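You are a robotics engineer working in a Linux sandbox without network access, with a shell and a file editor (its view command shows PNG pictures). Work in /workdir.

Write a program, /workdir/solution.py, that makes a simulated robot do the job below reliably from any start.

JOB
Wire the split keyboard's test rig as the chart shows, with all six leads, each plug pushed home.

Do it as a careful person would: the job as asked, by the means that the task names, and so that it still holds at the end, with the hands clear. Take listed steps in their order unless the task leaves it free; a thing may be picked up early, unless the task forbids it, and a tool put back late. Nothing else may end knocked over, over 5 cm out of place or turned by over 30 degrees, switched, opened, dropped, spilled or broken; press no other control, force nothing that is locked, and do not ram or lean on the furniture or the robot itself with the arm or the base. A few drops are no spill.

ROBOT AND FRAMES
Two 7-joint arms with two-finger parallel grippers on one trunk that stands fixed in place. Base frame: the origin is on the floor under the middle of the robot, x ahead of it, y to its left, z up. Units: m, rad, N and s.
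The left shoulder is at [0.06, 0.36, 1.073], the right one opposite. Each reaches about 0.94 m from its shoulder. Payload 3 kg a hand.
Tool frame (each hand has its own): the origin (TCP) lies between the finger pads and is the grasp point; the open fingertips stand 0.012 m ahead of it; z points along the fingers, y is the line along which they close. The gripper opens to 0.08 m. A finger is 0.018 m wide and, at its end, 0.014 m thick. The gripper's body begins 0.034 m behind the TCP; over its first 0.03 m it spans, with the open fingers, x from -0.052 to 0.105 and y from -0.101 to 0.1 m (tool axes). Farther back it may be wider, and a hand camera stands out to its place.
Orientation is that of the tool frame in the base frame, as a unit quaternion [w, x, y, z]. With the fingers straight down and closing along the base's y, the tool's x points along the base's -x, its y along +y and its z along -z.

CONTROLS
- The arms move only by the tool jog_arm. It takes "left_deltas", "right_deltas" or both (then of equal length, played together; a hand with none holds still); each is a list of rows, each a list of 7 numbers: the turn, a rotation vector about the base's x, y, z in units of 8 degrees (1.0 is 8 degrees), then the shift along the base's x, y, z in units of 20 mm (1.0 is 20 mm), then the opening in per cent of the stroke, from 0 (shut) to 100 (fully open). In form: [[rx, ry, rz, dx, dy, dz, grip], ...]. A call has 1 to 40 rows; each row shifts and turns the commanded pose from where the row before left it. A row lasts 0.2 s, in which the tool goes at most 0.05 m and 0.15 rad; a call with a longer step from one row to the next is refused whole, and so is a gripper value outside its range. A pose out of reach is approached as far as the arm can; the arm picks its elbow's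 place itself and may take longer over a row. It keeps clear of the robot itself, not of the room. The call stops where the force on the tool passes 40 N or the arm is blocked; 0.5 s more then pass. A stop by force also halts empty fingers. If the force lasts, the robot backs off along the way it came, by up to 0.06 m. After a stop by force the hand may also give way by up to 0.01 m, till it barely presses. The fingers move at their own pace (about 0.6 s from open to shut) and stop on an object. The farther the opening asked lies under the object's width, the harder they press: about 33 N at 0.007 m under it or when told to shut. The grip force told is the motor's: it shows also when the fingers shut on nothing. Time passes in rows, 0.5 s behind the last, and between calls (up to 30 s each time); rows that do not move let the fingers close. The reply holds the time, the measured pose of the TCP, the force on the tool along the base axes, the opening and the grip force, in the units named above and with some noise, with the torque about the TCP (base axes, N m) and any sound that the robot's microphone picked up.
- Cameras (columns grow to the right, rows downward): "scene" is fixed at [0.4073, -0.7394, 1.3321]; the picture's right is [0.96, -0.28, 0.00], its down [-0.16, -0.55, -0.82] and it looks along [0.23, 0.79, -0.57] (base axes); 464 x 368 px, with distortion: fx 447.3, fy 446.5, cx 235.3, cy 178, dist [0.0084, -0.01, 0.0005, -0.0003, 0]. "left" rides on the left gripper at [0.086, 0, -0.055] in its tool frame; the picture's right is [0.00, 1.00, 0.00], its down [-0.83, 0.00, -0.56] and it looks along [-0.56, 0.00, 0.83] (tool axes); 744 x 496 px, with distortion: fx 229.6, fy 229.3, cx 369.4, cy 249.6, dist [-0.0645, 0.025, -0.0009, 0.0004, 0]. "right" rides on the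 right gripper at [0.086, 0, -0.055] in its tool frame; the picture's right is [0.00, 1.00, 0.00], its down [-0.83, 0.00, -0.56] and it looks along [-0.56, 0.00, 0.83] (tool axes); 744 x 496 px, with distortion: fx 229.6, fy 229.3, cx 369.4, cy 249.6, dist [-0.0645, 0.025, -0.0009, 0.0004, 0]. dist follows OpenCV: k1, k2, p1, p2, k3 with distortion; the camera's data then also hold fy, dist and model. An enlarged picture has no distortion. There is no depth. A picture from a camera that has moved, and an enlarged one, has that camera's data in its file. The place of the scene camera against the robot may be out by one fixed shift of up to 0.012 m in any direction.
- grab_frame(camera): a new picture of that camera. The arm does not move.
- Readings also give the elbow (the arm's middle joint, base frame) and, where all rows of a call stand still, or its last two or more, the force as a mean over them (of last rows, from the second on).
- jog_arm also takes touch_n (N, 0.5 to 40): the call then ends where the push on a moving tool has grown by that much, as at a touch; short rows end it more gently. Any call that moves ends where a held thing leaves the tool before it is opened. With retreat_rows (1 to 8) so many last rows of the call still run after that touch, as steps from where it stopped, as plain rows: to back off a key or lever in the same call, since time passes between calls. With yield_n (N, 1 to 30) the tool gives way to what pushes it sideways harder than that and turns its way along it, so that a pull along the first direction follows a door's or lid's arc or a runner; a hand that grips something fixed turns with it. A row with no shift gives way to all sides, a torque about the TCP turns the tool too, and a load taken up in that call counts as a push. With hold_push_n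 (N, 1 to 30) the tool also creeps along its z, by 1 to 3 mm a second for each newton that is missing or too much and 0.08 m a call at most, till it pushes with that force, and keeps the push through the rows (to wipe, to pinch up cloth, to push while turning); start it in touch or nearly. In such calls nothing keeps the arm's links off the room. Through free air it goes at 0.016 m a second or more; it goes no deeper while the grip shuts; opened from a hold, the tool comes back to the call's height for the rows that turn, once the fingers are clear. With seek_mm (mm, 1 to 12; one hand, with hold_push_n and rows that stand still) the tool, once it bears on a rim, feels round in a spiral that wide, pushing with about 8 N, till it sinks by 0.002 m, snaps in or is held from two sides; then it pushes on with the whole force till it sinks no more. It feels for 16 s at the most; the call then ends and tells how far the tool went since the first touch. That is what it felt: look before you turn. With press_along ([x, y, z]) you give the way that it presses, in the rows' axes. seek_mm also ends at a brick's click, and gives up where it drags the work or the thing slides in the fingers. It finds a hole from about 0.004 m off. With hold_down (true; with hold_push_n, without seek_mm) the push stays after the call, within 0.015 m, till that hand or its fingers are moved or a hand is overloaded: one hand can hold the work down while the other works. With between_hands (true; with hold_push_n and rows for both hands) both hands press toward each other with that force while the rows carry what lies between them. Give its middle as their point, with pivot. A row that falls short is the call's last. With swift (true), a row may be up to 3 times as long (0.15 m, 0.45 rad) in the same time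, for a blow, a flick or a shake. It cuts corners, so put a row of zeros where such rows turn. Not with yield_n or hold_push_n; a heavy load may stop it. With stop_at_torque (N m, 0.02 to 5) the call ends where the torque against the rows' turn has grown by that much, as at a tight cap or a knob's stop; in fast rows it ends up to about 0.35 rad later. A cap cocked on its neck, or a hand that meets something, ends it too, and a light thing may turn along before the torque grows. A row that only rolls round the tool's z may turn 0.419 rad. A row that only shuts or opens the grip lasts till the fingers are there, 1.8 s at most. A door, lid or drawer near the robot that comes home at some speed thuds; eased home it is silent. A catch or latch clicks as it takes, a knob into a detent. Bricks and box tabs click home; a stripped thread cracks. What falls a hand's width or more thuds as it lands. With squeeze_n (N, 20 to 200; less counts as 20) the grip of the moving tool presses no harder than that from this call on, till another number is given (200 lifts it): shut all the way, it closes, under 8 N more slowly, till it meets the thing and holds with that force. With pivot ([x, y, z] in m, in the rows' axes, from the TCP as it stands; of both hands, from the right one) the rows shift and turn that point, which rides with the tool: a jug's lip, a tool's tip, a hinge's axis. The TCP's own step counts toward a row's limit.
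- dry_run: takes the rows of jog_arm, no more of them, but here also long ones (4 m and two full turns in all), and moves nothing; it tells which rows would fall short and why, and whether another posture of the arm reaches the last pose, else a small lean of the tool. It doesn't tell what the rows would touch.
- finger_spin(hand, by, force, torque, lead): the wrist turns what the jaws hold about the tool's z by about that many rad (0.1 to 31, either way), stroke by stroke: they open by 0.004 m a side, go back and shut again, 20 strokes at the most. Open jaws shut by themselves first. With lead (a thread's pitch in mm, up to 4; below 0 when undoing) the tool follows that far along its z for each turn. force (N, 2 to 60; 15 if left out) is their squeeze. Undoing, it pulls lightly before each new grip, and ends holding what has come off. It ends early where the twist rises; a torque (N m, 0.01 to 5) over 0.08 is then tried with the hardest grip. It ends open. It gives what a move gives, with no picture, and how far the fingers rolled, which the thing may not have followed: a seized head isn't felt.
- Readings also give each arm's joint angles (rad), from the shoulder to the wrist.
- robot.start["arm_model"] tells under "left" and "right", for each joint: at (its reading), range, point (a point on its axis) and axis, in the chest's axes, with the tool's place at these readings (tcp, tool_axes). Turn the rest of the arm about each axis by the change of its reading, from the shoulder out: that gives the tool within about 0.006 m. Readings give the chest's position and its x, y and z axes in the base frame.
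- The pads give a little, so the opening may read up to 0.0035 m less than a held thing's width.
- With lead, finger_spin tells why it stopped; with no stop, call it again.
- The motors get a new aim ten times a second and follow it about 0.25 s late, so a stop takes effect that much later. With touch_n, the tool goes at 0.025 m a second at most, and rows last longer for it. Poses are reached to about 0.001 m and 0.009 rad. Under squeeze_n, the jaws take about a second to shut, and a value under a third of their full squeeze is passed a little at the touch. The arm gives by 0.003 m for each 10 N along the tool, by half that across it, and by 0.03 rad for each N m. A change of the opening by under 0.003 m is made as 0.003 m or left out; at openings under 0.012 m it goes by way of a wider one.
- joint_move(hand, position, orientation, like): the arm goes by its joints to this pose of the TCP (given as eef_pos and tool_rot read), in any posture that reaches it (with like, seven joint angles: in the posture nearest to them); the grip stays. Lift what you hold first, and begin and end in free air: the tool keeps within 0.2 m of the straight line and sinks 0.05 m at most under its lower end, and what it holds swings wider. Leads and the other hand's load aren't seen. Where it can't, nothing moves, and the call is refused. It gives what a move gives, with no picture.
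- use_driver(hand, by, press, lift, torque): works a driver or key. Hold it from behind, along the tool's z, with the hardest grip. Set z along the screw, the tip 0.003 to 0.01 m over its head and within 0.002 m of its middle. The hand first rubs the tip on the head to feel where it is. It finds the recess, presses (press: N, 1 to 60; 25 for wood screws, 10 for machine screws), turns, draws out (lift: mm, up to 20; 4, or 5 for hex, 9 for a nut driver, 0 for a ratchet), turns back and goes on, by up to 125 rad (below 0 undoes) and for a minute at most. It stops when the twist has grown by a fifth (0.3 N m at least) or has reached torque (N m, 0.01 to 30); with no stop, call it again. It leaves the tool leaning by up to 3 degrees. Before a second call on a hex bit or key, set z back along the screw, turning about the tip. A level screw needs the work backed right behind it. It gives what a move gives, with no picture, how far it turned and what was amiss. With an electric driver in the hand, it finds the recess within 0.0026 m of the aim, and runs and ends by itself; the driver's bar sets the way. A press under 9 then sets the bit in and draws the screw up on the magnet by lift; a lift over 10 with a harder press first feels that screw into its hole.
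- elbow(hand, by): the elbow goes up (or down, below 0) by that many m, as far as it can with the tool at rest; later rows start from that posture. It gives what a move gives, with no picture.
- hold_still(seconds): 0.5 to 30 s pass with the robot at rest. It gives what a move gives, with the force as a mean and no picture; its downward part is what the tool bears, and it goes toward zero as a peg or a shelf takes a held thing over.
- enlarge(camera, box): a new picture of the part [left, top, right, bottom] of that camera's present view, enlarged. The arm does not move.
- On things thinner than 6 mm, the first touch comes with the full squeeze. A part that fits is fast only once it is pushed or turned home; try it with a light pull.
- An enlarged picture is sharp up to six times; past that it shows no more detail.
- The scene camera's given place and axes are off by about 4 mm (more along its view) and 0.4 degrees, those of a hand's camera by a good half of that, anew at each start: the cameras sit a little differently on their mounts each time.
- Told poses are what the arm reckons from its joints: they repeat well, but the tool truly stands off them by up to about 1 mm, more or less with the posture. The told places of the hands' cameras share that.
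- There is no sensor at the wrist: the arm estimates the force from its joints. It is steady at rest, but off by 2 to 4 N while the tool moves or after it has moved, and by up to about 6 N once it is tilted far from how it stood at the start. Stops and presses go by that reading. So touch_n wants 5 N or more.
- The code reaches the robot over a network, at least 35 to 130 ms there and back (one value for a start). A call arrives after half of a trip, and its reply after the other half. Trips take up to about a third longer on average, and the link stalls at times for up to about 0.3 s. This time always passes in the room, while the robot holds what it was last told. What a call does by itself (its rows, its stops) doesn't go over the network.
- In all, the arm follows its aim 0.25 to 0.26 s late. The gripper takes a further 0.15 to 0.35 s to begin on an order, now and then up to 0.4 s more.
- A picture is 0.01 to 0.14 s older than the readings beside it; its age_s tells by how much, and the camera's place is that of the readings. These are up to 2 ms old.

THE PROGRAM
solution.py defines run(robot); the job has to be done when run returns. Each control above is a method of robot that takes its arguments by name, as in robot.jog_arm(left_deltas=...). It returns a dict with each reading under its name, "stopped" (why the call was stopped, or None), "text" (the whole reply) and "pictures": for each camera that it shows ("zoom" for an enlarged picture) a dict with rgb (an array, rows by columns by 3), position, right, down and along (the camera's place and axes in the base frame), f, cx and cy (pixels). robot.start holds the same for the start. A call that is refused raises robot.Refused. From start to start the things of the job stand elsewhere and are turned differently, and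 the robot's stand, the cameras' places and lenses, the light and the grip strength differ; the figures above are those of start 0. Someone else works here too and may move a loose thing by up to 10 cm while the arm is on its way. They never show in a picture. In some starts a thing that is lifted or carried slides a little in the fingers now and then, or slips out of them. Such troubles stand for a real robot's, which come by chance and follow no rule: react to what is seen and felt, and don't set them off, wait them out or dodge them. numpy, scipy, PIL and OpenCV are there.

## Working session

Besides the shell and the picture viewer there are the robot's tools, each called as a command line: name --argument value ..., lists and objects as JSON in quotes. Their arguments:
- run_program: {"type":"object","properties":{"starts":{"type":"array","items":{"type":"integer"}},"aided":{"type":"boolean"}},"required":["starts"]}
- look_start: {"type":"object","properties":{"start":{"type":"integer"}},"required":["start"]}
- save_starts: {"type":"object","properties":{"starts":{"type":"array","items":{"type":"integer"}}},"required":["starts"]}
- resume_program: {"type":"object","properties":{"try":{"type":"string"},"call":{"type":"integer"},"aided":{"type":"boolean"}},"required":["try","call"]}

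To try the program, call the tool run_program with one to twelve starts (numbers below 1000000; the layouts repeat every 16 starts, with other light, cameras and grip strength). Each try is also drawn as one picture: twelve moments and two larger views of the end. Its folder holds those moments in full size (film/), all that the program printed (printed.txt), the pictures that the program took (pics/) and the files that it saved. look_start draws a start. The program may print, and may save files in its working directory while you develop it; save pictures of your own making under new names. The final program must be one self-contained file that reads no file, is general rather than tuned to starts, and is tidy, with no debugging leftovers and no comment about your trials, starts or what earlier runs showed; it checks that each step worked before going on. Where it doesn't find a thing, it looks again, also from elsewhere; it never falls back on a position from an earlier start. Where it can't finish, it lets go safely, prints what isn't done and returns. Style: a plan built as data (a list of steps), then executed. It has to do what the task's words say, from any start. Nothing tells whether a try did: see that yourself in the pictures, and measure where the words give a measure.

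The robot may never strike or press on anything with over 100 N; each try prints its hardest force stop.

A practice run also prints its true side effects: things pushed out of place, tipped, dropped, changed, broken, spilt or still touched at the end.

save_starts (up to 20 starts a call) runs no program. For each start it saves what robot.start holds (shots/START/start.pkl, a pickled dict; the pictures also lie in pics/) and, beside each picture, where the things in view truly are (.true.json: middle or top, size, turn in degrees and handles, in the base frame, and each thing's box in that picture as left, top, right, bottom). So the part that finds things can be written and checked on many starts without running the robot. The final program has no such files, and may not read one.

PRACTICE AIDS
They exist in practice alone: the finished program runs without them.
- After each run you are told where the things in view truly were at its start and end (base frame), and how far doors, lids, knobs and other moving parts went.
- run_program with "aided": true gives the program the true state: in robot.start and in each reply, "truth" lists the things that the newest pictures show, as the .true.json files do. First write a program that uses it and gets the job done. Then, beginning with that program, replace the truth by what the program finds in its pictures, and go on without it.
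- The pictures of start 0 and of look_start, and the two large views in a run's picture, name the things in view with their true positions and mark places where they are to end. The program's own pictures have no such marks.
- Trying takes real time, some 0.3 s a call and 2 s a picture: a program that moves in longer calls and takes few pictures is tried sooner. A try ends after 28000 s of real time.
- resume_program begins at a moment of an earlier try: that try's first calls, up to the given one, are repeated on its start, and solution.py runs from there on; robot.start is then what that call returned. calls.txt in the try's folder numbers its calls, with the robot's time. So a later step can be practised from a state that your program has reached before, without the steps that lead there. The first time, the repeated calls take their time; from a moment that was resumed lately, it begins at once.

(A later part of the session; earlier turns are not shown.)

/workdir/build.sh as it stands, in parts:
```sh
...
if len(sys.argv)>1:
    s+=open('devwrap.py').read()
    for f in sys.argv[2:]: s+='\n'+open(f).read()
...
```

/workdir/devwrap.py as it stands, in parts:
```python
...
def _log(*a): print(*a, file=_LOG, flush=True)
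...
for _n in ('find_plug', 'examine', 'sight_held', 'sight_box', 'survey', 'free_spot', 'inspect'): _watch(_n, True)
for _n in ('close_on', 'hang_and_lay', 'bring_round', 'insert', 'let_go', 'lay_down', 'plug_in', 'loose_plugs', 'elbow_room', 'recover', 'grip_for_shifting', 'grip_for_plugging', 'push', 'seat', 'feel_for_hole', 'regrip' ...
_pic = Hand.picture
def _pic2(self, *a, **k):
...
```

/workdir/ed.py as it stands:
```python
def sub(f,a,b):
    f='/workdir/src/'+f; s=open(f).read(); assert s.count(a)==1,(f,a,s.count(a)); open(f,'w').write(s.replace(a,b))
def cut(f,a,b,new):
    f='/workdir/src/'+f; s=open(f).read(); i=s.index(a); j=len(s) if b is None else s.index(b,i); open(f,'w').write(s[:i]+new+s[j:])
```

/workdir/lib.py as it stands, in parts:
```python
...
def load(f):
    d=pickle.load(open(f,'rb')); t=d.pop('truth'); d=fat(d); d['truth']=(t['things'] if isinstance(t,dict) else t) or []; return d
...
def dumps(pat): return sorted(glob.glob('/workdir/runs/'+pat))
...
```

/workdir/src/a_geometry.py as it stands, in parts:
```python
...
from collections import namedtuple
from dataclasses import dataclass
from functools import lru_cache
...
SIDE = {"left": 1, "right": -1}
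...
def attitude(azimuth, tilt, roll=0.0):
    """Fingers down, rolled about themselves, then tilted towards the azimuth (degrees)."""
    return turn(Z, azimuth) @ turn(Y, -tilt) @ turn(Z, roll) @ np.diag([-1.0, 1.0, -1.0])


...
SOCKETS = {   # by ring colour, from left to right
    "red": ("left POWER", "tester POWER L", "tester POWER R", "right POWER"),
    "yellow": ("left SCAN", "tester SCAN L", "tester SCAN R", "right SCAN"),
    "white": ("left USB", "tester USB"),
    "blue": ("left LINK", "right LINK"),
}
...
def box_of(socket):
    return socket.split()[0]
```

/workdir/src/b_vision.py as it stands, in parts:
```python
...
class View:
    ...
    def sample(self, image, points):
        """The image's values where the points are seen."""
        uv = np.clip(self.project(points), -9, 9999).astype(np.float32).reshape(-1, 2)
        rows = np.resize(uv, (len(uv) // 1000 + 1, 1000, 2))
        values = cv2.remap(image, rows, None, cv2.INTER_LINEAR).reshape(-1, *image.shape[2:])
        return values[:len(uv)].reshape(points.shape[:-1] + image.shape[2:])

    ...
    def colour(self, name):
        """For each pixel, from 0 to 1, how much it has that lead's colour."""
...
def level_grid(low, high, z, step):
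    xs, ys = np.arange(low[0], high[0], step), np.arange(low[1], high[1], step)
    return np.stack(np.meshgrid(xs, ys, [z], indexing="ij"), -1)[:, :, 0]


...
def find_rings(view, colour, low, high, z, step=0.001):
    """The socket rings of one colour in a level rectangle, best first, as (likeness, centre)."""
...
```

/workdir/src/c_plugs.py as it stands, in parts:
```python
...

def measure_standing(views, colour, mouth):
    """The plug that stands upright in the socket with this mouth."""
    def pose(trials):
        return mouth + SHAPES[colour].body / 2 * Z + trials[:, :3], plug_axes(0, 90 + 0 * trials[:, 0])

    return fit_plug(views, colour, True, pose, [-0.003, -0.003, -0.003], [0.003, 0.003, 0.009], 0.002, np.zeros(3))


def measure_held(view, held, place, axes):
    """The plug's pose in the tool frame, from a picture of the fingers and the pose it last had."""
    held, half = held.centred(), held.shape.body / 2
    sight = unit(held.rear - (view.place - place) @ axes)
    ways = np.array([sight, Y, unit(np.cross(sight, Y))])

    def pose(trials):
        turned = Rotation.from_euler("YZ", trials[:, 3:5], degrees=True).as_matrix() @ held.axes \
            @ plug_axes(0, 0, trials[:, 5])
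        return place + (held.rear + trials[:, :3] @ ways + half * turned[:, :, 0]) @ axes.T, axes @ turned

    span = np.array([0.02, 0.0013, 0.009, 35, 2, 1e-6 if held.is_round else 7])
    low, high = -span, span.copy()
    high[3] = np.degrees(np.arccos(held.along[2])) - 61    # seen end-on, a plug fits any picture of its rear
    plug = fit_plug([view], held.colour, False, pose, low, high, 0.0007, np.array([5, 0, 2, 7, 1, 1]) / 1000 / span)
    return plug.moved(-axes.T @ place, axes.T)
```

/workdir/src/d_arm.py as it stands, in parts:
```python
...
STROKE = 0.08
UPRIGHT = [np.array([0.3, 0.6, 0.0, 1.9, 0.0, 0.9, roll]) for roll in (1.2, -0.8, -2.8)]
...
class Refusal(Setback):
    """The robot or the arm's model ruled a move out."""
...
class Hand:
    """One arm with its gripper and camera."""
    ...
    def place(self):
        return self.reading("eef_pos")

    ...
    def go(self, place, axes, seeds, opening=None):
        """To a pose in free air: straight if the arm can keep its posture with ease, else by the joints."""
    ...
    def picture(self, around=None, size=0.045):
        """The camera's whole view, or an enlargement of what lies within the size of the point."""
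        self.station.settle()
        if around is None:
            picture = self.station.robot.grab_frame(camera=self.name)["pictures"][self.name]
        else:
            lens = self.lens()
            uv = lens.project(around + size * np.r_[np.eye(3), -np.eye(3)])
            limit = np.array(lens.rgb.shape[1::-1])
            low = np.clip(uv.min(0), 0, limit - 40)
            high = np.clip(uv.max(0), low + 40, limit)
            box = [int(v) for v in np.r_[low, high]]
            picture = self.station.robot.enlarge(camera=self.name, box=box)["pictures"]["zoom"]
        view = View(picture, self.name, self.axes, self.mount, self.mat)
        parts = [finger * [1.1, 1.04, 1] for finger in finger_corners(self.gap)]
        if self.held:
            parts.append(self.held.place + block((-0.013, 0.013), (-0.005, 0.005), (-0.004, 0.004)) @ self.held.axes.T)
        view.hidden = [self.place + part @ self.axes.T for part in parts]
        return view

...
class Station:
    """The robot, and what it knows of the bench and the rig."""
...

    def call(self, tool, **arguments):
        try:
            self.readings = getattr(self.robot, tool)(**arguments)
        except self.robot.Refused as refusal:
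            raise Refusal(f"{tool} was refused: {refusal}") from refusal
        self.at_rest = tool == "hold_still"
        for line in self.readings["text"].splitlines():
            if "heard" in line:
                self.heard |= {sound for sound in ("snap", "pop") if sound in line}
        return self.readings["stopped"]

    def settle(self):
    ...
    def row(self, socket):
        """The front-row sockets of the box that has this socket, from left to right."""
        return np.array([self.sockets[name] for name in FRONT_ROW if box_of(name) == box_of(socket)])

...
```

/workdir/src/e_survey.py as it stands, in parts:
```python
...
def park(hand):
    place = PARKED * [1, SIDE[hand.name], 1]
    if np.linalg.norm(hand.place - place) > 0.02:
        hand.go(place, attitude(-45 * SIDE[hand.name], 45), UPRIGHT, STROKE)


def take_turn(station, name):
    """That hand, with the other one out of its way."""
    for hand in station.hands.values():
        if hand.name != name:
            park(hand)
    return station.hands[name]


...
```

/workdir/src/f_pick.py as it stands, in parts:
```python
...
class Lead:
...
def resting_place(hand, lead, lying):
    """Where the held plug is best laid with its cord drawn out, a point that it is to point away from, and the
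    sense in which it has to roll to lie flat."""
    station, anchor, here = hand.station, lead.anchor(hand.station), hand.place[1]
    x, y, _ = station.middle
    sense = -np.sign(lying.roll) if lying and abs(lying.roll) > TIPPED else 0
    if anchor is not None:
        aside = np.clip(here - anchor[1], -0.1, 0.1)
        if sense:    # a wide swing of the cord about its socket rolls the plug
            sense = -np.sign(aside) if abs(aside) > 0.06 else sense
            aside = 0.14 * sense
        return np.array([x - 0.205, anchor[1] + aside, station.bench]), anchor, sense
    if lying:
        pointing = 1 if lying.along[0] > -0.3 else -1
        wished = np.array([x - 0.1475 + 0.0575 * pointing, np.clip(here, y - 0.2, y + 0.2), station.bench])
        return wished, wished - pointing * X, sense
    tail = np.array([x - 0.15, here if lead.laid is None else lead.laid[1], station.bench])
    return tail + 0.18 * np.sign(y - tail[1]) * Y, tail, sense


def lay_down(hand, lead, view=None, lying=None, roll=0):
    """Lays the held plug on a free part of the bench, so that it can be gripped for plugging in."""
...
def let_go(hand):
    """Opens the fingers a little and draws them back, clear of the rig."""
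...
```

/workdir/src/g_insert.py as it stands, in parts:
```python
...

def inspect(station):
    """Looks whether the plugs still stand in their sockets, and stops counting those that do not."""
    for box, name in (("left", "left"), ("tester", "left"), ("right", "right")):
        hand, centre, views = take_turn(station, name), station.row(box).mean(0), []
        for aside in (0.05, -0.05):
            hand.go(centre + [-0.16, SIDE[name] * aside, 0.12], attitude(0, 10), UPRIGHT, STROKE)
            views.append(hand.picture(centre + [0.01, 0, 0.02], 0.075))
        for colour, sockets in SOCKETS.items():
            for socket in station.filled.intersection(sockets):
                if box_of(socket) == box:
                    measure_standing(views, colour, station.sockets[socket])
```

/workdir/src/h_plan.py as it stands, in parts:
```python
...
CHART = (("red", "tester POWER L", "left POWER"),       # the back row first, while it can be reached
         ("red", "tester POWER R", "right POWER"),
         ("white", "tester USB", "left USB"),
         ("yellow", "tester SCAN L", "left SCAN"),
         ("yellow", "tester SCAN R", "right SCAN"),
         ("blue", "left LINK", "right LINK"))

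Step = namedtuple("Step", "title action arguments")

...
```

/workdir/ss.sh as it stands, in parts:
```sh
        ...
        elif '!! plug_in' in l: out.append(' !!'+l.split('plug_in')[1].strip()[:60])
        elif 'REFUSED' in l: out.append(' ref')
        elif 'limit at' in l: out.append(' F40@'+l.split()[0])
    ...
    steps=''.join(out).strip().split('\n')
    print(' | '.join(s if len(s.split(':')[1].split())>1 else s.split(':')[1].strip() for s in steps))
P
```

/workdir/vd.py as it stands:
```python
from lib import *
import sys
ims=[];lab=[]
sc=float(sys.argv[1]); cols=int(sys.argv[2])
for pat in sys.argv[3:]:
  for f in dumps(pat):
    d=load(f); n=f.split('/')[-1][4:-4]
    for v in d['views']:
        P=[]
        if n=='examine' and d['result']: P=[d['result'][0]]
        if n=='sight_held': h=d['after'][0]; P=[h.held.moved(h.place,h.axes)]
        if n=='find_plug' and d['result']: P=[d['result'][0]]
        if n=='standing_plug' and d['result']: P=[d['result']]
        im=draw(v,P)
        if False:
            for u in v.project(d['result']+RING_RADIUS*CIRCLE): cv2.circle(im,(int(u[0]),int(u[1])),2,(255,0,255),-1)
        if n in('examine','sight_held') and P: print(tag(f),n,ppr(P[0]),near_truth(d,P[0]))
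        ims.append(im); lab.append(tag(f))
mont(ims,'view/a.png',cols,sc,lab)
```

```bash
cd /workdir && python - <<'P'
from ed import *
sub('f_pick.py','return tail + 0.18 * np.sign(y - tail[1]) * Y, tail, sense','return tail + np.copysign(0.18, y - tail[1]) * Y, tail, sense')
P
cat > t40.py <<'P'
from lib import *
def cover(views,colour,mouth,r=0.012):
    sh=level_grid(mouth-r,mouth+r+1e-4,mouth[2],0.002).reshape(-1,3)
    sp=np.array([[0,b,h] for b in (-0.0035,0,0.0035) for h in np.linspace(0.006,0.024,6)])
    return np.array([v.sample(v.colour(colour),sh[:,None]+sp).mean(1) for v in views])
for f in dumps('*/dump/*inspect.pkl'):
    d=load(f); S=d['args'][0]; V=d['views']; print(f.split('/')[3],len(V))
    for k,box in enumerate(('left','tester','right')):
        vs=V[2*k:2*k+2]
        for c,names in SOCKETS.items():
            for n in names:
                if box_of(n)!=box: continue
                m=S.sockets[n]; cv=cover(vs,c,m)
                rings=[[round(l,2) for l,_ in find_rings(v,c,m-0.022,m+0.022,m[2],0.0005)] for v in vs]
                print('  %-16s %-6s %d mean %.2f min %.2f each %s'%(n,c,n in S.filled,cv.mean(0).max(),cv.min(0).max(),cv.max(1).round(2)),rings)
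P
python t40.py; python vd.py 0.6 3 '018_start50/dump/744*' 
```

```text
018_start50 6
  left POWER       red    1 mean 0.88 min 0.78 each [1.   0.91] [[np.float64(0.8)], [np.float64(0.78)]]
  left SCAN        yellow 1 mean 1.00 min 1.00 each [1. 1.] [[np.float64(0.85)], [np.float64(0.84)]]
  left USB         white  1 mean 0.53 min 0.37 each [0.71 0.37] [[], []]
  left LINK        blue   1 mean 0.86 min 0.78 each [0.83 1.  ] [[], []]
  tester POWER L   red    1 mean 1.00 min 1.00 each [1. 1.] [[np.float64(0.79)], []]
  tester POWER R   red    0 mean 0.27 min 0.24 each [0.31 0.24] [[], []]
  tester SCAN L    yellow 1 mean 0.86 min 0.78 each [0.84 0.94] [[np.float64(0.81)], []]
  tester SCAN R    yellow 1 mean 1.00 min 1.00 each [1. 1.] [[np.float64(0.82)], [np.float64(0.85)]]
  tester USB       white  1 mean 0.53 min 0.47 each [0.57 0.59] [[], []]
  right POWER      red    1 mean 1.00 min 1.00 each [1. 1.] [[np.float64(0.78)], [np.float64(0.76)]]
  right SCAN       yellow 1 mean 1.00 min 1.00 each [1. 1.] [[np.float64(0.83)], [np.float64(0.83)]]
  right LINK       blue   1 mean 0.66 min 0.40 each [0.4 1. ] [[], [np.float64(0.85)]]
018_start55 6
  left POWER       red    1 mean 0.70 min 0.61 each [1.   0.71] [[np.float64(0.83)], [np.float64(0.82)]]
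  left SCAN        yellow 1 mean 1.00 min 1.00 each [1. 1.] [[np.float64(0.87)], [np.float64(0.87)]]
  left USB         white  0 mean 0.83 min 0.83 each [0.83 0.83] [[np.float64(0.83)], [np.float64(0.84)]]
  left LINK        blue   1 mean 0.70 min 0.69 each [0.85 0.88] [[np.float64(0.81)], []]
  tester POWER L   red    1 mean 1.00 min 1.00 each [1. 1.] [[], []]
  tester POWER R   red    1 mean 1.00 min 1.00 each [1. 1.] [[], [np.float64(0.79)]]
  tester SCAN L    yellow 1 mean 0.80 min 0.79 each [0.89 0.83] [[np.float64(0.85)], [np.float64(0.84)]]
  tester SCAN R    yellow 1 mean 1.00 min 1.00 each [1. 1.] [[np.float64(0.84)], [np.float64(0.86)]]
  tester USB       white  1 mean 0.75 min 0.73 each [0.88 0.73] [[], []]
  right POWER      red    1 mean 1.00 min 1.00 each [1. 1.] [[np.float64(0.78)], [np.float64(0.75)]]
  right SCAN       yellow 1 mean 1.00 min 1.00 each [1. 1.] [[np.float64(0.84)], [np.float64(0.83)]]
  right LINK       blue   1 mean 0.86 min 0.81 each [0.94 1.  ] [[np.float64(0.82)], [np.float64(0.83)]]
018_start56 6
  left POWER       red    1 mean 0.96 min 0.92 each [1.   0.99] [[np.float64(0.81)], [np.float64(0.79)]]
  left SCAN        yellow 1 mean 1.00 min 1.00 each [1. 1.] [[np.float64(0.86)], [np.float64(0.86)]]
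  left USB         white  1 mean 0.94 min 0.93 each [0.96 0.95] [[], []]
  left LINK        blue   1 mean 0.90 min 0.80 each [0.94 1.  ] [[np.float64(0.85)], [np.float64(0.85)]]
  tester POWER L   red    1 mean 1.00 min 1.00 each [1. 1.] [[np.float64(0.79)], []]
  tester POWER R   red    1 mean 0.87 min 0.74 each [1.  0.8] [[], []]
  tester SCAN L    yellow 1 mean 0.87 min 0.78 each [0.94 1.  ] [[], []]
  tester SCAN R    yellow 1 mean 1.00 min 1.00 each [1. 1.] [[np.float64(0.85)], [np.float64(0.86)]]
  tester USB       white  1 mean 0.83 min 0.82 each [0.88 0.84] [[], []]
  right POWER      red    1 mean 1.00 min 1.00 each [1. 1.] [[np.float64(0.78)], [np.float64(0.78)]]
  right SCAN       yellow 1 mean 1.00 min 1.00 each [1. 1.] [[np.float64(0.84)], [np.float64(0.85)]]
  right LINK       blue   1 mean 0.74 min 0.62 each [0.78 1.  ] [[np.float64(0.82)], [np.float64(0.8)]]
018_start57 6
  left POWER       red    1 mean 0.81 min 0.73 each [1.   0.81] [[np.float64(0.8)], [np.float64(0.78)]]
  left SCAN        yellow 1 mean 1.00 min 1.00 each [1. 1.] [[np.float64(0.85)], [np.float64(0.85)]]
  left USB         white  1 mean 1.00 min 1.00 each [1. 1.] [[], []]
  left LINK        blue   1 mean 0.56 min 0.26 each [0.38 1.  ] [[], []]
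  tester POWER L   red    1 mean 0.94 min 0.88 each [1.   0.91] [[], []]
  tester POWER R   red    1 mean 0.88 min 0.87 each [0.96 1.  ] [[], [np.float64(0.8)]]
  tester SCAN L    yellow 1 mean 1.00 min 1.00 each [1. 1.] [[], []]
  tester SCAN R    yellow 1 mean 1.00 min 1.00 each [1. 1.] [[np.float64(0.84)], [np.float64(0.85)]]
  tester USB       white  1 mean 0.92 min 0.90 each [0.95 0.9 ] [[], []]
  right POWER      red    1 mean 1.00 min 1.00 each [1. 1.] [[np.float64(0.78)], [np.float64(0.77)]]
  right SCAN       yellow 1 mean 1.00 min 1.00 each [1. 1.] [[np.float64(0.85)], [np.float64(0.84)]]
  right LINK       blue   1 mean 0.64 min 0.52 each [0.56 1.  ] [[], [np.float64(0.85)]]
```

```bash
cd /workdir && python - <<'P'
from ed import *
cut('c_plugs.py','def measure_standing','def measure_held','''def is_plugged(view, colour, mouth):
    """Whether the view shows a plug standing in the socket with this mouth."""
    if colour == "white":    # its body hardly stands out from the box, but it hides the ring
        return not find_rings(view, colour, mouth - 0.022, mouth + 0.022, mouth[2], 0.0005)
    feet = level_grid(mouth - 0.012, mouth + 0.013, mouth[2], 0.002).reshape(-1, 1, 3)
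    body = np.array([[0, aside, up] for aside in (-0.0035, 0, 0.0035) for up in np.linspace(0.006, 0.024, 6)])
    return view.sample(view.colour(colour), feet + body).mean(1).max() > 0.6


''')
cut('g_insert.py','def inspect',None,'''def inspect(station):
    """If a plug was heard to pop out, looks which sockets have lost theirs."""
    if "pop" not in station.heard:
        return
    for box, name in (("left", "left"), ("tester", "left"), ("right", "right")):
        hand, centre, views = take_turn(station, name), station.row(box).mean(0), []
        for aside in (0.05, -0.05):
            hand.go(centre + [-0.16, SIDE[name] * aside, 0.12], attitude(0, 25), UPRIGHT, STROKE)
            views.append(hand.picture(centre + [0.01, 0, 0.02], 0.075))
        for colour, sockets in SOCKETS.items():
            for socket in [name for name in sockets if box_of(name) == box]:
                seen = [is_plugged(view, colour, station.sockets[socket]) for view in views]
                if not (all(seen) if colour == "white" else any(seen)):
                    station.filled.discard(socket)
    station.heard.discard("pop")
''')
cut('h_plan.py','Step = namedtuple',None,'''Step = namedtuple("Step", "title action arguments vital", defaults=((), False))


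def clear_hands(station):
    for hand in station.hands.values():
        park(hand)


def make_plan():
    """The second round of wiring only makes up for what is still missing."""
    leads = [Lead(colour, tuple(ends)) for colour, *ends in CHART]
    wiring = [Step(f"plug the {lead.colour} lead into {end}", plug_in, (lead, end))
              for lead in leads for end in lead.ends]
    one_round = wiring + [Step("inspect the wiring", inspect)]
    return [Step("find the rig", survey, vital=True), *one_round, *one_round, Step("clear the hands", clear_hands)]


def recover(station, step):
    """After a setback: lays down what is held and brings the hands up."""
    for hand in station.hands.values():
        if hand.held:
            with suppress(Setback):
                lay_down(hand, step.arguments[0])
        if hand.opening < 0.005 or hand.place[2] < station.top + 0.055:
            with suppress(Setback):
                let_go(hand)


def carry_out(station, step, attempts=4):
    for _ in range(attempts):
        try:
            step.action(station, *step.arguments)
            return True
        except Setback as setback:
            print(f"{step.title}: {setback}")
            recover(station, step)
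    return False


def run(robot):
    station = Station(robot)
    for step in make_plan():
        if not carry_out(station, step) and step.vital:
            break
    missing = [f"{colour} lead into {end}" for colour, *ends in CHART for end in ends if end not in station.filled]
    print("Not done: " + "; ".join(missing) if missing else "All six leads are plugged in.")
''')
sub('a_geometry.py','from dataclasses','from contextlib import suppress\nfrom dataclasses')
sub('d_arm.py','''    def call(self, tool, **arguments):
        try:
            self.readings = getattr(self.robot, tool)(**arguments)
        except self.robot.Refused as refusal:
            raise Refusal(f"{tool} was refused: {refusal}") from refusal
        self.at_rest = tool == "hold_still"
        for line in self.readings["text"].splitlines():
            if "heard" in line:
                self.heard |= {sound for sound in ("snap", "pop") if sound in line}
        return self.readings["stopped"]
''','''    def ask(self, tool, **arguments):
        """Calls the robot and notes what it heard."""
        try:
            reply = getattr(self.robot, tool)(**arguments)
        except self.robot.Refused as refusal:
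            raise Refusal(f"{tool} was refused: {refusal}") from refusal
        for line in reply["text"].splitlines():
            if "heard" in line:
                self.heard |= {sound for sound in ("snap", "pop") if sound in line}
        return reply

    def call(self, tool, **arguments):
        """A call that brings new readings. Returns what stopped it."""
        self.readings, self.at_rest = self.ask(tool, **arguments), tool == "hold_still"
        return self.readings["stopped"]
''')
sub('d_arm.py','self.station.robot.grab_frame(camera=self.name)','self.station.ask("grab_frame", camera=self.name)')
sub('d_arm.py','self.station.robot.enlarge(camera=self.name, box=box)','self.station.ask("enlarge", camera=self.name, box=box)')
s=open('devwrap.py').read()
s=s.replace("'measure_standing', ","'is_plugged', ")
s=s.replace("_pic = Hand.picture","""_cg = Hand.can_glide
def _cg2(self, *p):
    r = _cg(self, *p)
    if not r: _log('  > NOGLIDE', _N[0], self.name, [x[0] for x in p])
    return r
Hand.can_glide = _cg2
_pic = Hand.picture""")
open('devwrap.py','w').write(s)
s=open('ss.sh').read()
s=s.replace("        elif 'REFUSED' in l","        elif 'NOGLIDE' in l: out.append(' nogl')\n        elif 'REFUSED' in l")
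s=s.replace("print(' | '.join(s if len(s.split(':')[1].split())>1 else s.split(':')[1].strip() for s in steps))","print(' | '.join(s if len(s.split(':')[1].split())>1 else s.split(':')[1].strip() for s in steps if s.split(':')[1].split()))")
open('ss.sh','w').write(s)
P
./build.sh && python undef.py; ./build.sh dev; grep -h "heard.*pop" runs/*/log.txt | sed -e 's/ z \[.*q \[[^]]*\]//' | cut -c1-200 | head -5; awk 'length>120' src/*.py | wc -l; nproc
```

```text
1461 lines
unused: ['run']
1548 lines
185 t350 jog_a l 8 [0.5748, 0.4231, 0.8375]  heard: pop
200 t370 jog_a l 19 [0.6322, 0.1606, 0.9104]  heard: pop
429 t836 jog_a r 19 [0.5906, -0.142, 1.1585]  heard: pop
423 t695 jog_a l 14 [0.6028, 0.0893, 0.8498]   heard: pop
231 t459 jog_a l 2 [0.6384, 0.1877, 0.8152]   heard: pop
10
2
```

run_program --starts '[50,55,59,60,61,62,64,65]' --aided true

```text
start 50: the program ran to its end; ended at 1384 s after 847 calls; force stops 0; side effects: none; picture: runs/024_start50/film.png
truly, at the start (base frame, m): yellow scan lead middle [0.58, 0.218, 0.743]; yellow plug middle [0.686, 0.242, 0.745], turned -88.0 degrees; yellow plug middle [0.687, 0.2, 0.745], turned -88.0 degrees; red power lead middle [0.599, 0.111, 0.743]; red plug middle [0.703, 0.138, 0.746], turned -87.0 degrees; red plug middle [0.705, 0.096, 0.746], turned -87.0 degrees; blue link lead middle [0.597, 0.046, 0.743]; blue plug middle [0.704, 0.065, 0.745], turned -91.0 degrees; blue plug middle [0.703, 0.023, 0.745], turned -91.0 degrees; white usb lead middle [0.613, -0.085, 0.745]; white plug middle [0.705, -0.034, 0.744], turned -72.0 degrees; white plug middle [0.718, -0.075, 0.744], turned -72.0 degrees; red power lead middle [0.519, -0.074, 0.742]; red plug middle [0.625,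 -0.062, 0.746], turned -95.0 degrees; red plug middle [0.621, -0.103, 0.746], turned -95.0 degrees; yellow scan lead middle [0.557, -0.216, 0.743]
truly, at the end (base frame, m): yellow scan lead middle [0.795, 0.11, 0.816]; yellow plug middle [0.791, 0.035, 0.791], turned 95.0 degrees; yellow plug middle [0.791, 0.172, 0.791], turned 13.0 degrees; red power lead middle [0.861, 0.114, 0.819]; red plug middle [0.833, 0.014, 0.794], turned 97.0 degrees; red plug middle [0.792, 0.212, 0.793], turned -47.0 degrees; blue link lead middle [0.804, -0.005, 0.811]; blue plug middle [0.791, 0.09, 0.791], turned 100.0 degrees; blue plug middle [0.791, -0.11, 0.791], turned -106.0 degrees; white usb lead middle [0.78, 0.103, 0.805]; white plug middle [0.791, -0.01, 0.793], turned 90.0 degrees; white plug middle [0.792, 0.13, 0.794], turned 89.0 degrees; red power lead middle [0.859, -0.139, 0.832]; red plug middle [0.833, -0.034, 0.794], turned 81.0 degrees; red plug middle [0.792, -0.227, 0.793], turned -113.0 degrees; yellow scan lead middle [0.797, -0.118, 0.811]
plug the white lead into left USB: the plug sits too crooked for its socket
All six leads are plugged in.

start 55: the program ran to its end; ended at 878 s after 512 calls; force stops 0; side effects: none; picture: runs/024_start55/film.png
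truly, at the start (base frame, m): yellow scan lead middle [0.643, 0.176, 0.743]; yellow plug middle [0.745, 0.214, 0.745], turned -81.0 degrees; yellow plug middle [0.752, 0.172, 0.745], turned -81.0 degrees; red power lead middle [0.546, 0.005, 0.743]; red plug middle [0.642, 0.048, 0.746], turned -72.0 degrees; red plug middle [0.653, 0.011, 0.746], turned -84.0 degrees; blue link lead middle [0.569, -0.054, 0.743]; blue plug middle [0.677, -0.035, 0.745], turned -88.0 degrees; blue plug middle [0.675, -0.076, 0.745], turned -92.0 degrees; white usb lead middle [0.537, -0.126, 0.742]; white plug middle [0.644, -0.118, 0.744], turned -98.0 degrees; white plug middle [0.638, -0.16, 0.744], turned -98.0 degrees; red power lead middle [0.52, -0.21, 0.743]; red plug middle [0.625, -0.195, 0.746], turned -93.0 degrees; red plug middle [0.623, -0.236, 0.746], turned -93.0 degrees; yellow scan lead middle [0.474, -0.317, 0.742]
truly, at the end (base frame, m): yellow scan lead middle [0.73, -0.02, 0.808]; yellow plug middle [0.741, -0.065, 0.791], turned -38.0 degrees; yellow plug middle [0.741, 0.072, 0.791], turned -34.0 degrees; red power lead middle [0.809, 0.014, 0.82]; red plug middle [0.783, -0.086, 0.793], turned 103.0 degrees; red plug middle [0.741, 0.112, 0.793], turned -52.0 degrees; blue link lead middle [0.727, -0.101, 0.811]; blue plug middle [0.735, -0.219, 0.791], turned -61.0 degrees; blue plug middle [0.741, -0.01, 0.791], turned 95.0 degrees; white usb lead middle [0.746, -0.069, 0.803]; white plug middle [0.741, -0.11, 0.794], turned 88.0 degrees; white plug middle [0.741, 0.03, 0.794], turned -90.0 degrees; red power lead middle [0.803, -0.233, 0.82]; red plug middle [0.735, -0.336, 0.793], turned -110.0 degrees; red plug middle [0.783, -0.134, 0.793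], turned 98.0 degrees; yellow scan lead middle [0.763, -0.238, 0.819]
All six leads are plugged in.

start 59: the program ran to its end; ended at 888 s after 527 calls; force stops 0; side effects: none; picture: runs/024_start59/film.png
truly, at the start (base frame, m): yellow scan lead middle [0.513, 0.236, 0.743]; yellow plug middle [0.624, 0.224, 0.745], turned -124.0 degrees; yellow plug middle [0.6, 0.189, 0.745], turned -124.0 degrees; red power lead middle [0.464, 0.059, 0.743]; red plug middle [0.568, 0.086, 0.746], turned -87.0 degrees; red plug middle [0.57, 0.044, 0.746], turned -87.0 degrees; blue link lead middle [0.475, -0.003, 0.743]; blue plug middle [0.583, 0.01, 0.745], turned -94.0 degrees; blue plug middle [0.58, -0.031, 0.745], turned -94.0 degrees; white usb lead middle [0.521, -0.102, 0.742]; white plug middle [0.623, -0.073, 0.744], turned -86.0 degrees; white plug middle [0.626, -0.115, 0.744], turned -86.0 degrees; red power lead middle [0.49, -0.245, 0.743]; red plug middle [0.586, -0.198, 0.746], turned -75.0 degrees; red plug middle [0.596, -0.238, 0.746], turned -75.0 degrees; yellow scan lead middle [0.511, -0.351, 0.743]
truly, at the end (base frame, m): yellow scan lead middle [0.708, 0.08, 0.809]; yellow plug middle [0.691, -0.015, 0.791], turned 91.0 degrees; yellow plug middle [0.695, 0.126, 0.791], turned 76.0 degrees; red power lead middle [0.73, 0.072, 0.822]; red plug middle [0.733, -0.036, 0.793], turned 106.0 degrees; red plug middle [0.695, 0.166, 0.793], turned -33.0 degrees; blue link lead middle [0.699, -0.056, 0.812]; blue plug middle [0.691, -0.16, 0.791], turned 176.0 degrees; blue plug middle [0.696, 0.044, 0.796], turned 95.0 degrees; white usb lead middle [0.707, -0.02, 0.805]; white plug middle [0.691, -0.06,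 0.794], turned 90.0 degrees; white plug middle [0.696, 0.084, 0.794], turned -90.0 degrees; red power lead middle [0.763, -0.184, 0.818]; red plug middle [0.691, -0.277, 0.793], turned 72.0 degrees; red plug middle [0.733, -0.084, 0.794], turned 99.0 degrees; yellow scan lead middle [0.742, -0.157, 0.824]
All six leads are plugged in.

start 60: the program ran to its end; ended at 821 s after 467 calls; force stops 0; side effects: none; picture: runs/024_start60/film.png
truly, at the start (base frame, m): yellow scan lead middle [0.473, 0.079, 0.742]; yellow plug middle [0.575, 0.117, 0.745], turned -81.0 degrees; yellow plug middle [0.582, 0.076, 0.745], turned -81.0 degrees; red power lead middle [0.574, 0.035, 0.743]; red plug middle [0.681, 0.053, 0.746], turned -99.0 degrees; red plug middle [0.674, 0.012, 0.746], turned -99.0 degrees; blue link lead middle [0.541, -0.046, 0.743]; blue plug middle [0.649, -0.029, 0.745], turned -93.0 degrees; blue plug middle [0.647, -0.071, 0.745], turned -93.0 degrees; white usb lead middle [0.551, -0.206, 0.742]; white plug middle [0.642, -0.151, 0.744], turned -71.0 degrees; white plug middle [0.656, -0.191, 0.744], turned -71.0 degrees; red power lead middle [0.468, -0.177, 0.742]; red plug middle [0.573, -0.158, 0.746], turned -91.0 degrees; red plug middle [0.572, -0.2, 0.746], turned -90.0 degrees; yellow scan lead middle [0.508, -0.306, 0.743]
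truly, at the end (base frame, m): yellow scan lead middle [0.756, 0.008, 0.819]; yellow plug middle [0.741, -0.065, 0.791], turned 84.0 degrees; yellow plug middle [0.746, 0.081, 0.791], turned -36.0 degrees; red power lead middle [0.814, 0.023, 0.814]; red plug middle [0.783, -0.086, 0.793], turned 77.0 degrees; red plug middle [0.749, 0.121, 0.793], turned 3.0 degrees; blue link lead middle [0.749, -0.095, 0.813]; blue plug middle [0.741, -0.21, 0.791], turned -175.0 degrees; blue plug middle [0.741, -0.001, 0.791], turned 97.0 degrees; white usb lead middle [0.752, -0.054, 0.802]; white plug middle [0.741, -0.109, 0.795], turned 89.0 degrees; white plug middle [0.744, 0.039, 0.794], turned 86.0 degrees; red power lead middle [0.797, -0.252, 0.811]; red plug middle [0.741, -0.327, 0.793], turned -169.0 degrees; red plug middle [0.783, -0.134, 0.793], turned 79.0 degrees; yellow scan lead middle [0.769, -0.232, 0.818]
All six leads are plugged in.

start 61: the program ran to its end; ended at 907 s after 491 calls; force stops 1, the hardest at 40 N; side effects: none; picture: runs/024_start61/film.png
truly, at the start (base frame, m): yellow scan lead middle [0.573, 0.159, 0.743]; yellow plug middle [0.67, 0.208, 0.745], turned -74.0 degrees; yellow plug middle [0.682, 0.168, 0.745], turned -74.0 degrees; red power lead middle [0.586, 0.052, 0.744]; red plug middle [0.673, 0.112, 0.746], turned -65.0 degrees; red plug middle [0.693, 0.072, 0.746], turned -69.0 degrees; blue link lead middle [0.609, 0.041, 0.744]; blue plug middle [0.716, 0.018, 0.745], turned -118.0 degrees; blue plug middle [0.696, -0.022, 0.745], turned -107.0 degrees; white usb lead middle [0.592, -0.116, 0.742]; white plug middle [0.697, -0.097, 0.744], turned -92.0 degrees; white plug middle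 [0.695, -0.139, 0.744], turned -92.0 degrees; red power lead middle [0.576, -0.172, 0.743]; red plug middle [0.682, -0.177, 0.746], turned -104.0 degrees; red plug middle [0.672, -0.217, 0.746], turned -104.0 degrees; yellow scan lead middle [0.577, -0.301, 0.743]
truly, at the end (base frame, m): yellow scan lead middle [0.802, 0.072, 0.816]; yellow plug middle [0.791, -0.015, 0.791], turned 84.0 degrees; yellow plug middle [0.791, 0.122, 0.791], turned 12.0 degrees; red power lead middle [0.823, 0.068, 0.814]; red plug middle [0.833, -0.036, 0.793], turned 82.0 degrees; red plug middle [0.791, 0.162, 0.794], turned -22.0 degrees; blue link lead middle [0.827, -0.043, 0.84]; blue plug middle [0.791, -0.16, 0.791], turned 2.0 degrees; blue plug middle [0.791, 0.04, 0.791], turned -96.0 degrees; white usb lead middle [0.791, 0.002, 0.805]; white plug middle [0.791, -0.061, 0.794], turned 91.0 degrees; white plug middle [0.791, 0.079, 0.794], turned -90.0 degrees; red power lead middle [0.83, -0.191, 0.819]; red plug middle [0.791, -0.277, 0.793], turned -179.0 degrees; red plug middle [0.833, -0.084, 0.793], turned 100.0 degrees; yellow scan lead middle [0.806, -0.181, 0.821]
plug the white lead into tester USB: the plug slipped out of the fingers
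All six leads are plugged in.

start 62: the program ran to its end; ended at 831 s after 479 calls; force stops 0; side effects: none; picture: runs/024_start62/film.png
truly, at the start (base frame, m): yellow scan lead middle [0.62, 0.219, 0.743]; yellow plug middle [0.729, 0.242, 0.745], turned -98.0 degrees; yellow plug middle [0.723, 0.2, 0.745], turned -98.0 degrees; red power lead middle [0.602, 0.086, 0.743]; red plug middle [0.708, 0.098, 0.746], turned -95.0 degrees; red plug middle [0.704, 0.057, 0.746], turned -95.0 degrees; blue link lead middle [0.612, 0.008, 0.743]; blue plug middle [0.72, 0.021, 0.745], turned -94.0 degrees; blue plug middle [0.717, -0.021, 0.745], turned -94.0 degrees; white usb lead middle [0.616, -0.148, 0.742]; white plug middle [0.711, -0.1, 0.744], turned -74.0 degrees; white plug middle [0.722, -0.14, 0.744], turned -74.0 degrees; red power lead middle [0.62, -0.241, 0.743]; red plug middle [0.718, -0.2, 0.746], turned -79.0 degrees; red plug middle [0.726, -0.241, 0.746], turned -79.0 degrees; yellow scan lead middle [0.545, -0.272, 0.744]
truly, at the end (base frame, m): yellow scan lead middle [0.78, 0.058, 0.796]; yellow plug middle [0.791, -0.015, 0.791], turned 81.0 degrees; yellow plug middle [0.789, 0.123, 0.791], turned 57.0 degrees; red power lead middle [0.858, 0.064, 0.818]; red plug middle [0.833, -0.036, 0.793], turned 85.0 degrees; red plug middle [0.789, 0.163, 0.793], turned -41.0 degrees; blue link lead middle [0.793, -0.055, 0.81]; blue plug middle [0.791, -0.16, 0.791], turned 174.0 degrees; blue plug middle [0.789, 0.041, 0.791], turned 85.0 degrees; white usb lead middle [0.778, -0.015, 0.793]; white plug middle [0.791, -0.06, 0.794], turned 90.0 degrees; white plug middle [0.789, 0.081, 0.793], turned -90.0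 degrees; red power lead middle [0.82, -0.183, 0.818]; red plug middle [0.791, -0.277, 0.793], turned -107.0 degrees; red plug middle [0.833, -0.084, 0.793], turned 80.0 degrees; yellow scan lead middle [0.787, -0.17, 0.806]
All six leads are plugged in.

start 64: the program ran to its end; ended at 876 s after 488 calls; force stops 0; side effects: none; picture: runs/024_start64/film.png
truly, at the start (base frame, m): yellow scan lead middle [0.548, 0.215, 0.743]; yellow plug middle [0.659, 0.203, 0.745], turned -116.0 degrees; yellow plug middle [0.64, 0.165, 0.745], turned -116.0 degrees; red power lead middle [0.57, 0.063, 0.744]; red plug middle [0.675, 0.088, 0.746], turned -87.0 degrees; red plug middle [0.674, 0.047, 0.746], turned -89.0 degrees; blue link lead middle [0.543, 0.015, 0.743]; blue plug middle [0.652, 0.008, 0.745], turned -105.0 degrees; blue plug middle [0.641, -0.033, 0.745], turned -105.0 degrees; white usb lead middle [0.527, -0.102, 0.742]; white plug middle [0.633, -0.096, 0.744], turned -98.0 degrees; white plug middle [0.627, -0.138, 0.744], turned -98.0 degrees; red power lead middle [0.561, -0.196, 0.743]; red plug middle [0.665, -0.174, 0.746], turned -89.0 degrees; red plug middle [0.666, -0.216, 0.746], turned -89.0 degrees; yellow scan lead middle [0.476, -0.297, 0.742]
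truly, at the end (base frame, m): yellow scan lead middle [0.745, 0.071, 0.81]; yellow plug middle [0.753, 0.13, 0.791], turned -37.0 degrees; red power lead middle [0.789, 0.082, 0.816]; red plug middle [0.783, -0.036, 0.793], turned 80.0 degrees; blue link lead middle [0.752, -0.057, 0.813]; blue plug middle [0.741, -0.16, 0.791], turned 168.0 degrees; blue plug middle [0.751, 0.048, 0.791], turned 99.0 degrees; white usb lead middle [0.75, 0.006, 0.805]; white plug middle [0.741, -0.061, 0.794], turned 90.0 degrees; white plug middle [0.752, 0.087, 0.794], turned -92.0 degrees; red power lead middle [0.778, -0.188, 0.821]; red plug middle [0.741, -0.277, 0.793], turned -160.0 degrees; red plug middle [0.783, -0.084, 0.793], turned 91.0 degrees; yellow scan lead middle [0.755, -0.2, 0.812]; yellow plug middle [0.741, -0.105, 0.791], turned -86.0 degrees; yellow plug middle [0.741, -0.232, 0.791], turned -24.0 degrees
plug the yellow lead into tester SCAN R: the plug slipped out of the fingers
All six leads are plugged in.

start 65: the program ran to its end; ended at 917 s after 516 calls; force stops 1, the hardest at 40 N; side effects: none; picture: runs/024_start65/film.png
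truly, at the start (base frame, m): yellow scan lead middle [0.616, 0.353, 0.743]; yellow plug middle [0.718, 0.391, 0.745], turned -81.0 degrees; yellow plug middle [0.724, 0.349, 0.745], turned -81.0 degrees; red power lead middle [0.62, 0.246, 0.744]; red plug middle [0.725, 0.272, 0.746], turned -83.0 degrees; red plug middle [0.725, 0.233, 0.746], turned -93.0 degrees; blue link lead middle [0.614, 0.191, 0.744]; blue plug middle [0.717, 0.157, 0.745], turned -116.0 degrees; blue plug middle [0.697, 0.122, 0.745], turned -124.0 degrees; white usb lead middle [0.567, 0.025, 0.742]; white plug middle [0.663, 0.071, 0.744], turned -75.0 degrees; white plug middle [0.674, 0.031, 0.744], turned -75.0 degrees; red power lead middle [0.571, -0.04, 0.743]; red plug middle [0.677, -0.025, 0.746], turned -94.0 degrees; red plug middle [0.674, -0.067, 0.746], turned -94.0 degrees; yellow scan lead middle [0.618, -0.124, 0.743]
truly, at the end (base frame, m): yellow scan lead middle [0.781, 0.191, 0.808]; yellow plug middle [0.791, 0.135, 0.791], turned 79.0 degrees; yellow plug middle [0.791, 0.272, 0.791], turned -75.0 degrees; red power lead middle [0.857, 0.217, 0.812]; red plug middle [0.833, 0.114, 0.793], turned 102.0 degrees; red plug middle [0.791, 0.312, 0.794], turned -15.0 degrees; blue link lead middle [0.803, 0.105, 0.824]; blue plug middle [0.787, -0.018, 0.791], turned -59.0 degrees; blue plug middle [0.791, 0.19, 0.791], turned 100.0 degrees; white usb lead middle [0.771, 0.151, 0.788]; white plug middle [0.791, 0.09, 0.793], turned 90.0 degrees; white plug middle [0.791, 0.23, 0.794], turned -89.0 degrees; red power lead middle [0.859, -0.036, 0.815]; red plug middle [0.791, -0.135, 0.793], turned -170.0 degrees; red plug middle [0.833, 0.066, 0.793], turned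 101.0 degrees; yellow scan lead middle [0.808, -0.034, 0.821]
All six leads are plugged in.
```

```bash
cd /workdir; ./ss.sh '024_*'; grep -n "== .* plug_in.*LINK" runs/024_start59/log.txt; cat lg.sh pl.py | head -40
```

```text
# 024_start50
p4 | p7 | 105 red t POWER R: sh sh p3 | p10 | 215 white t USB: sh sh p3 | 290 white l USB: sh sh sh g- sh POP@380 !!the plug sits too crooked for its socket RECOVER408 | 420 white l USB: sh sh g- sh- p3 | p3 | p3 | p4 | p4 | 699 blue l LINK: sh p3 | 757 blue r LINK: p4 INSPECT795 | p5 | INSPECT845
# 024_start55
p3 | p3 | 96 red t POWER R: ref p3 | p2 | p5 | p3 | 225 yellow t SCAN L: sh sh p7 | 305 yellow l SCAN: sh sh p5 | p3 | p2 | p3 | 472 blue r LINK: p5 INSPECT510 | INSPECT510
# 024_start59
38 red t POWER L: ref p3 | p2 | p3 | p2 | p3 | p3 | 229 yellow t SCAN L: p10-FAIL regrip p5 | 283 yellow l SCAN: sh sh p8 | 356 yellow t SCAN R: g- sh p4 | 412 yellow r SCAN: ref p3 | 443 blue l LINK: p10-FAIL regrip p5 | 494 blue r LINK: p2 INSPECT525 | INSPECT525
# 024_start60
p3 | p3 | 95 red t POWER R: sh p3 | 148 red r POWER: sh p2 | p3 | p3 | p14 | p6 | p4 | p3 | p4 | 438 blue r LINK: p2 INSPECT465 | INSPECT465
# 024_start61
p3 | 68 red l POWER: sh p3 | p4 | 152 red r POWER: F40@166 g- sh p3 | 208 white t USB: thud@224 !!the plug slipped out of the fingers RECOVER224 | p2 | p4 | p4 | p4 | p5 | p3 | p4 | 460 blue r LINK: p3 INSPECT489 | INSPECT489
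# 024_start62
p4 | p3 | p4 | p3 | p3 | 201 white l USB: sh p3 | p4 | 286 yellow l SCAN: sh p5 | p5 | p3 | p5 | 439 blue r LINK: p4 INSPECT477 | INSPECT477
# 024_start64
p8 | 73 red l POWER: sh p3 | 123 red t POWER R: p10-FAIL regrip p3 | p2 | p4 | p3 | p5 | p3 | 328 yellow t SCAN R: thud@349 !!the plug slipped out of the fingers RECOVER349 | p3 | p2 | p5 | 458 blue r LINK: p3 INSPECT486 | INSPECT486
# 024_start65
p3 | p5 | 103 red t POWER R: F40@117 p3 | p14 | p3 | 215 white l USB: sh sh sh p3 | p3 | p5 | p4 | p4 | p6 | 483 blue r LINK: p5 INSPECT514 | INSPECT514
601:== 443 plug_in [. blue left LINK]
669:== 494 plug_in [. blue right LINK]
735:== 525 plug_in [. blue left LINK]
737:== 525 plug_in [. blue right LINK]
#!/bin/bash
# short log
grep -v "^[0-9]* \(grab\|enlarge\)\|recover\|elbow_room\|loose_plugs\|> [0-9]* \(plug_in\|let_go\|bring_round\|insert\|hang_and\)" /workdir/runs/$1/log.txt | sed -e 's/ q \[[^]]*\]//' -e 's/ cpu [0-9.]*//' -e 's/  */ /g' -e 's/STOP stopped in row . (.* hand)/STOP/' -e 's/; the commanded pose now lies on the row.s line, as far along as the tool got//' -e 's/; the commanded pose is now the measured one//' -e 's/the force on the tool changed by as much as was asked/touch/' -e 's/it sank and bears again, or is held from two sides/sank/' -e 's/the [a-z]* tool went since the first touch/went/' | awk -v a=$2 -v b=$3 '{n=($1=="=="||$1==">")?$2:$1; if(n+0>0)m=n+0; if(m>=a&&m<=b)print}' | cut -c1-${4:-200}
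import sys,re,numpy as np
# pl.py RUN from to: compact push log
R,a,b=sys.argv[1],int(sys.argv[2]),int(sys.argv[3]); p0=None; out=[]
for l in open('runs/%s/log.txt'%R):
    m=re.match(r'(\d+) t\d+ jog_a (\w) (\d+) (\[.*?\]) z .* gap (\S+) F (\[.*?\])',l)
    if m and a<=int(m[1])<=b:
        p=np.array(eval(m[4]))*1000; f=np.array(eval(m[6]))
        if p0 is None: p0=p; print('p0',p0.round(1))
        d=p-p0
        out.append('%s (%.1f %.1f %.1f|%.0f %.0f %.0f)%s%s'%(m[1],*d,*f,' g%.1f'%(float(m[5])*1000) if not out or 'g' in sys.argv[4:] else '',' SNAP' if 'snap' in l else ' stop' if 'STOP' in l else ''))
print(' '.join(out))
```

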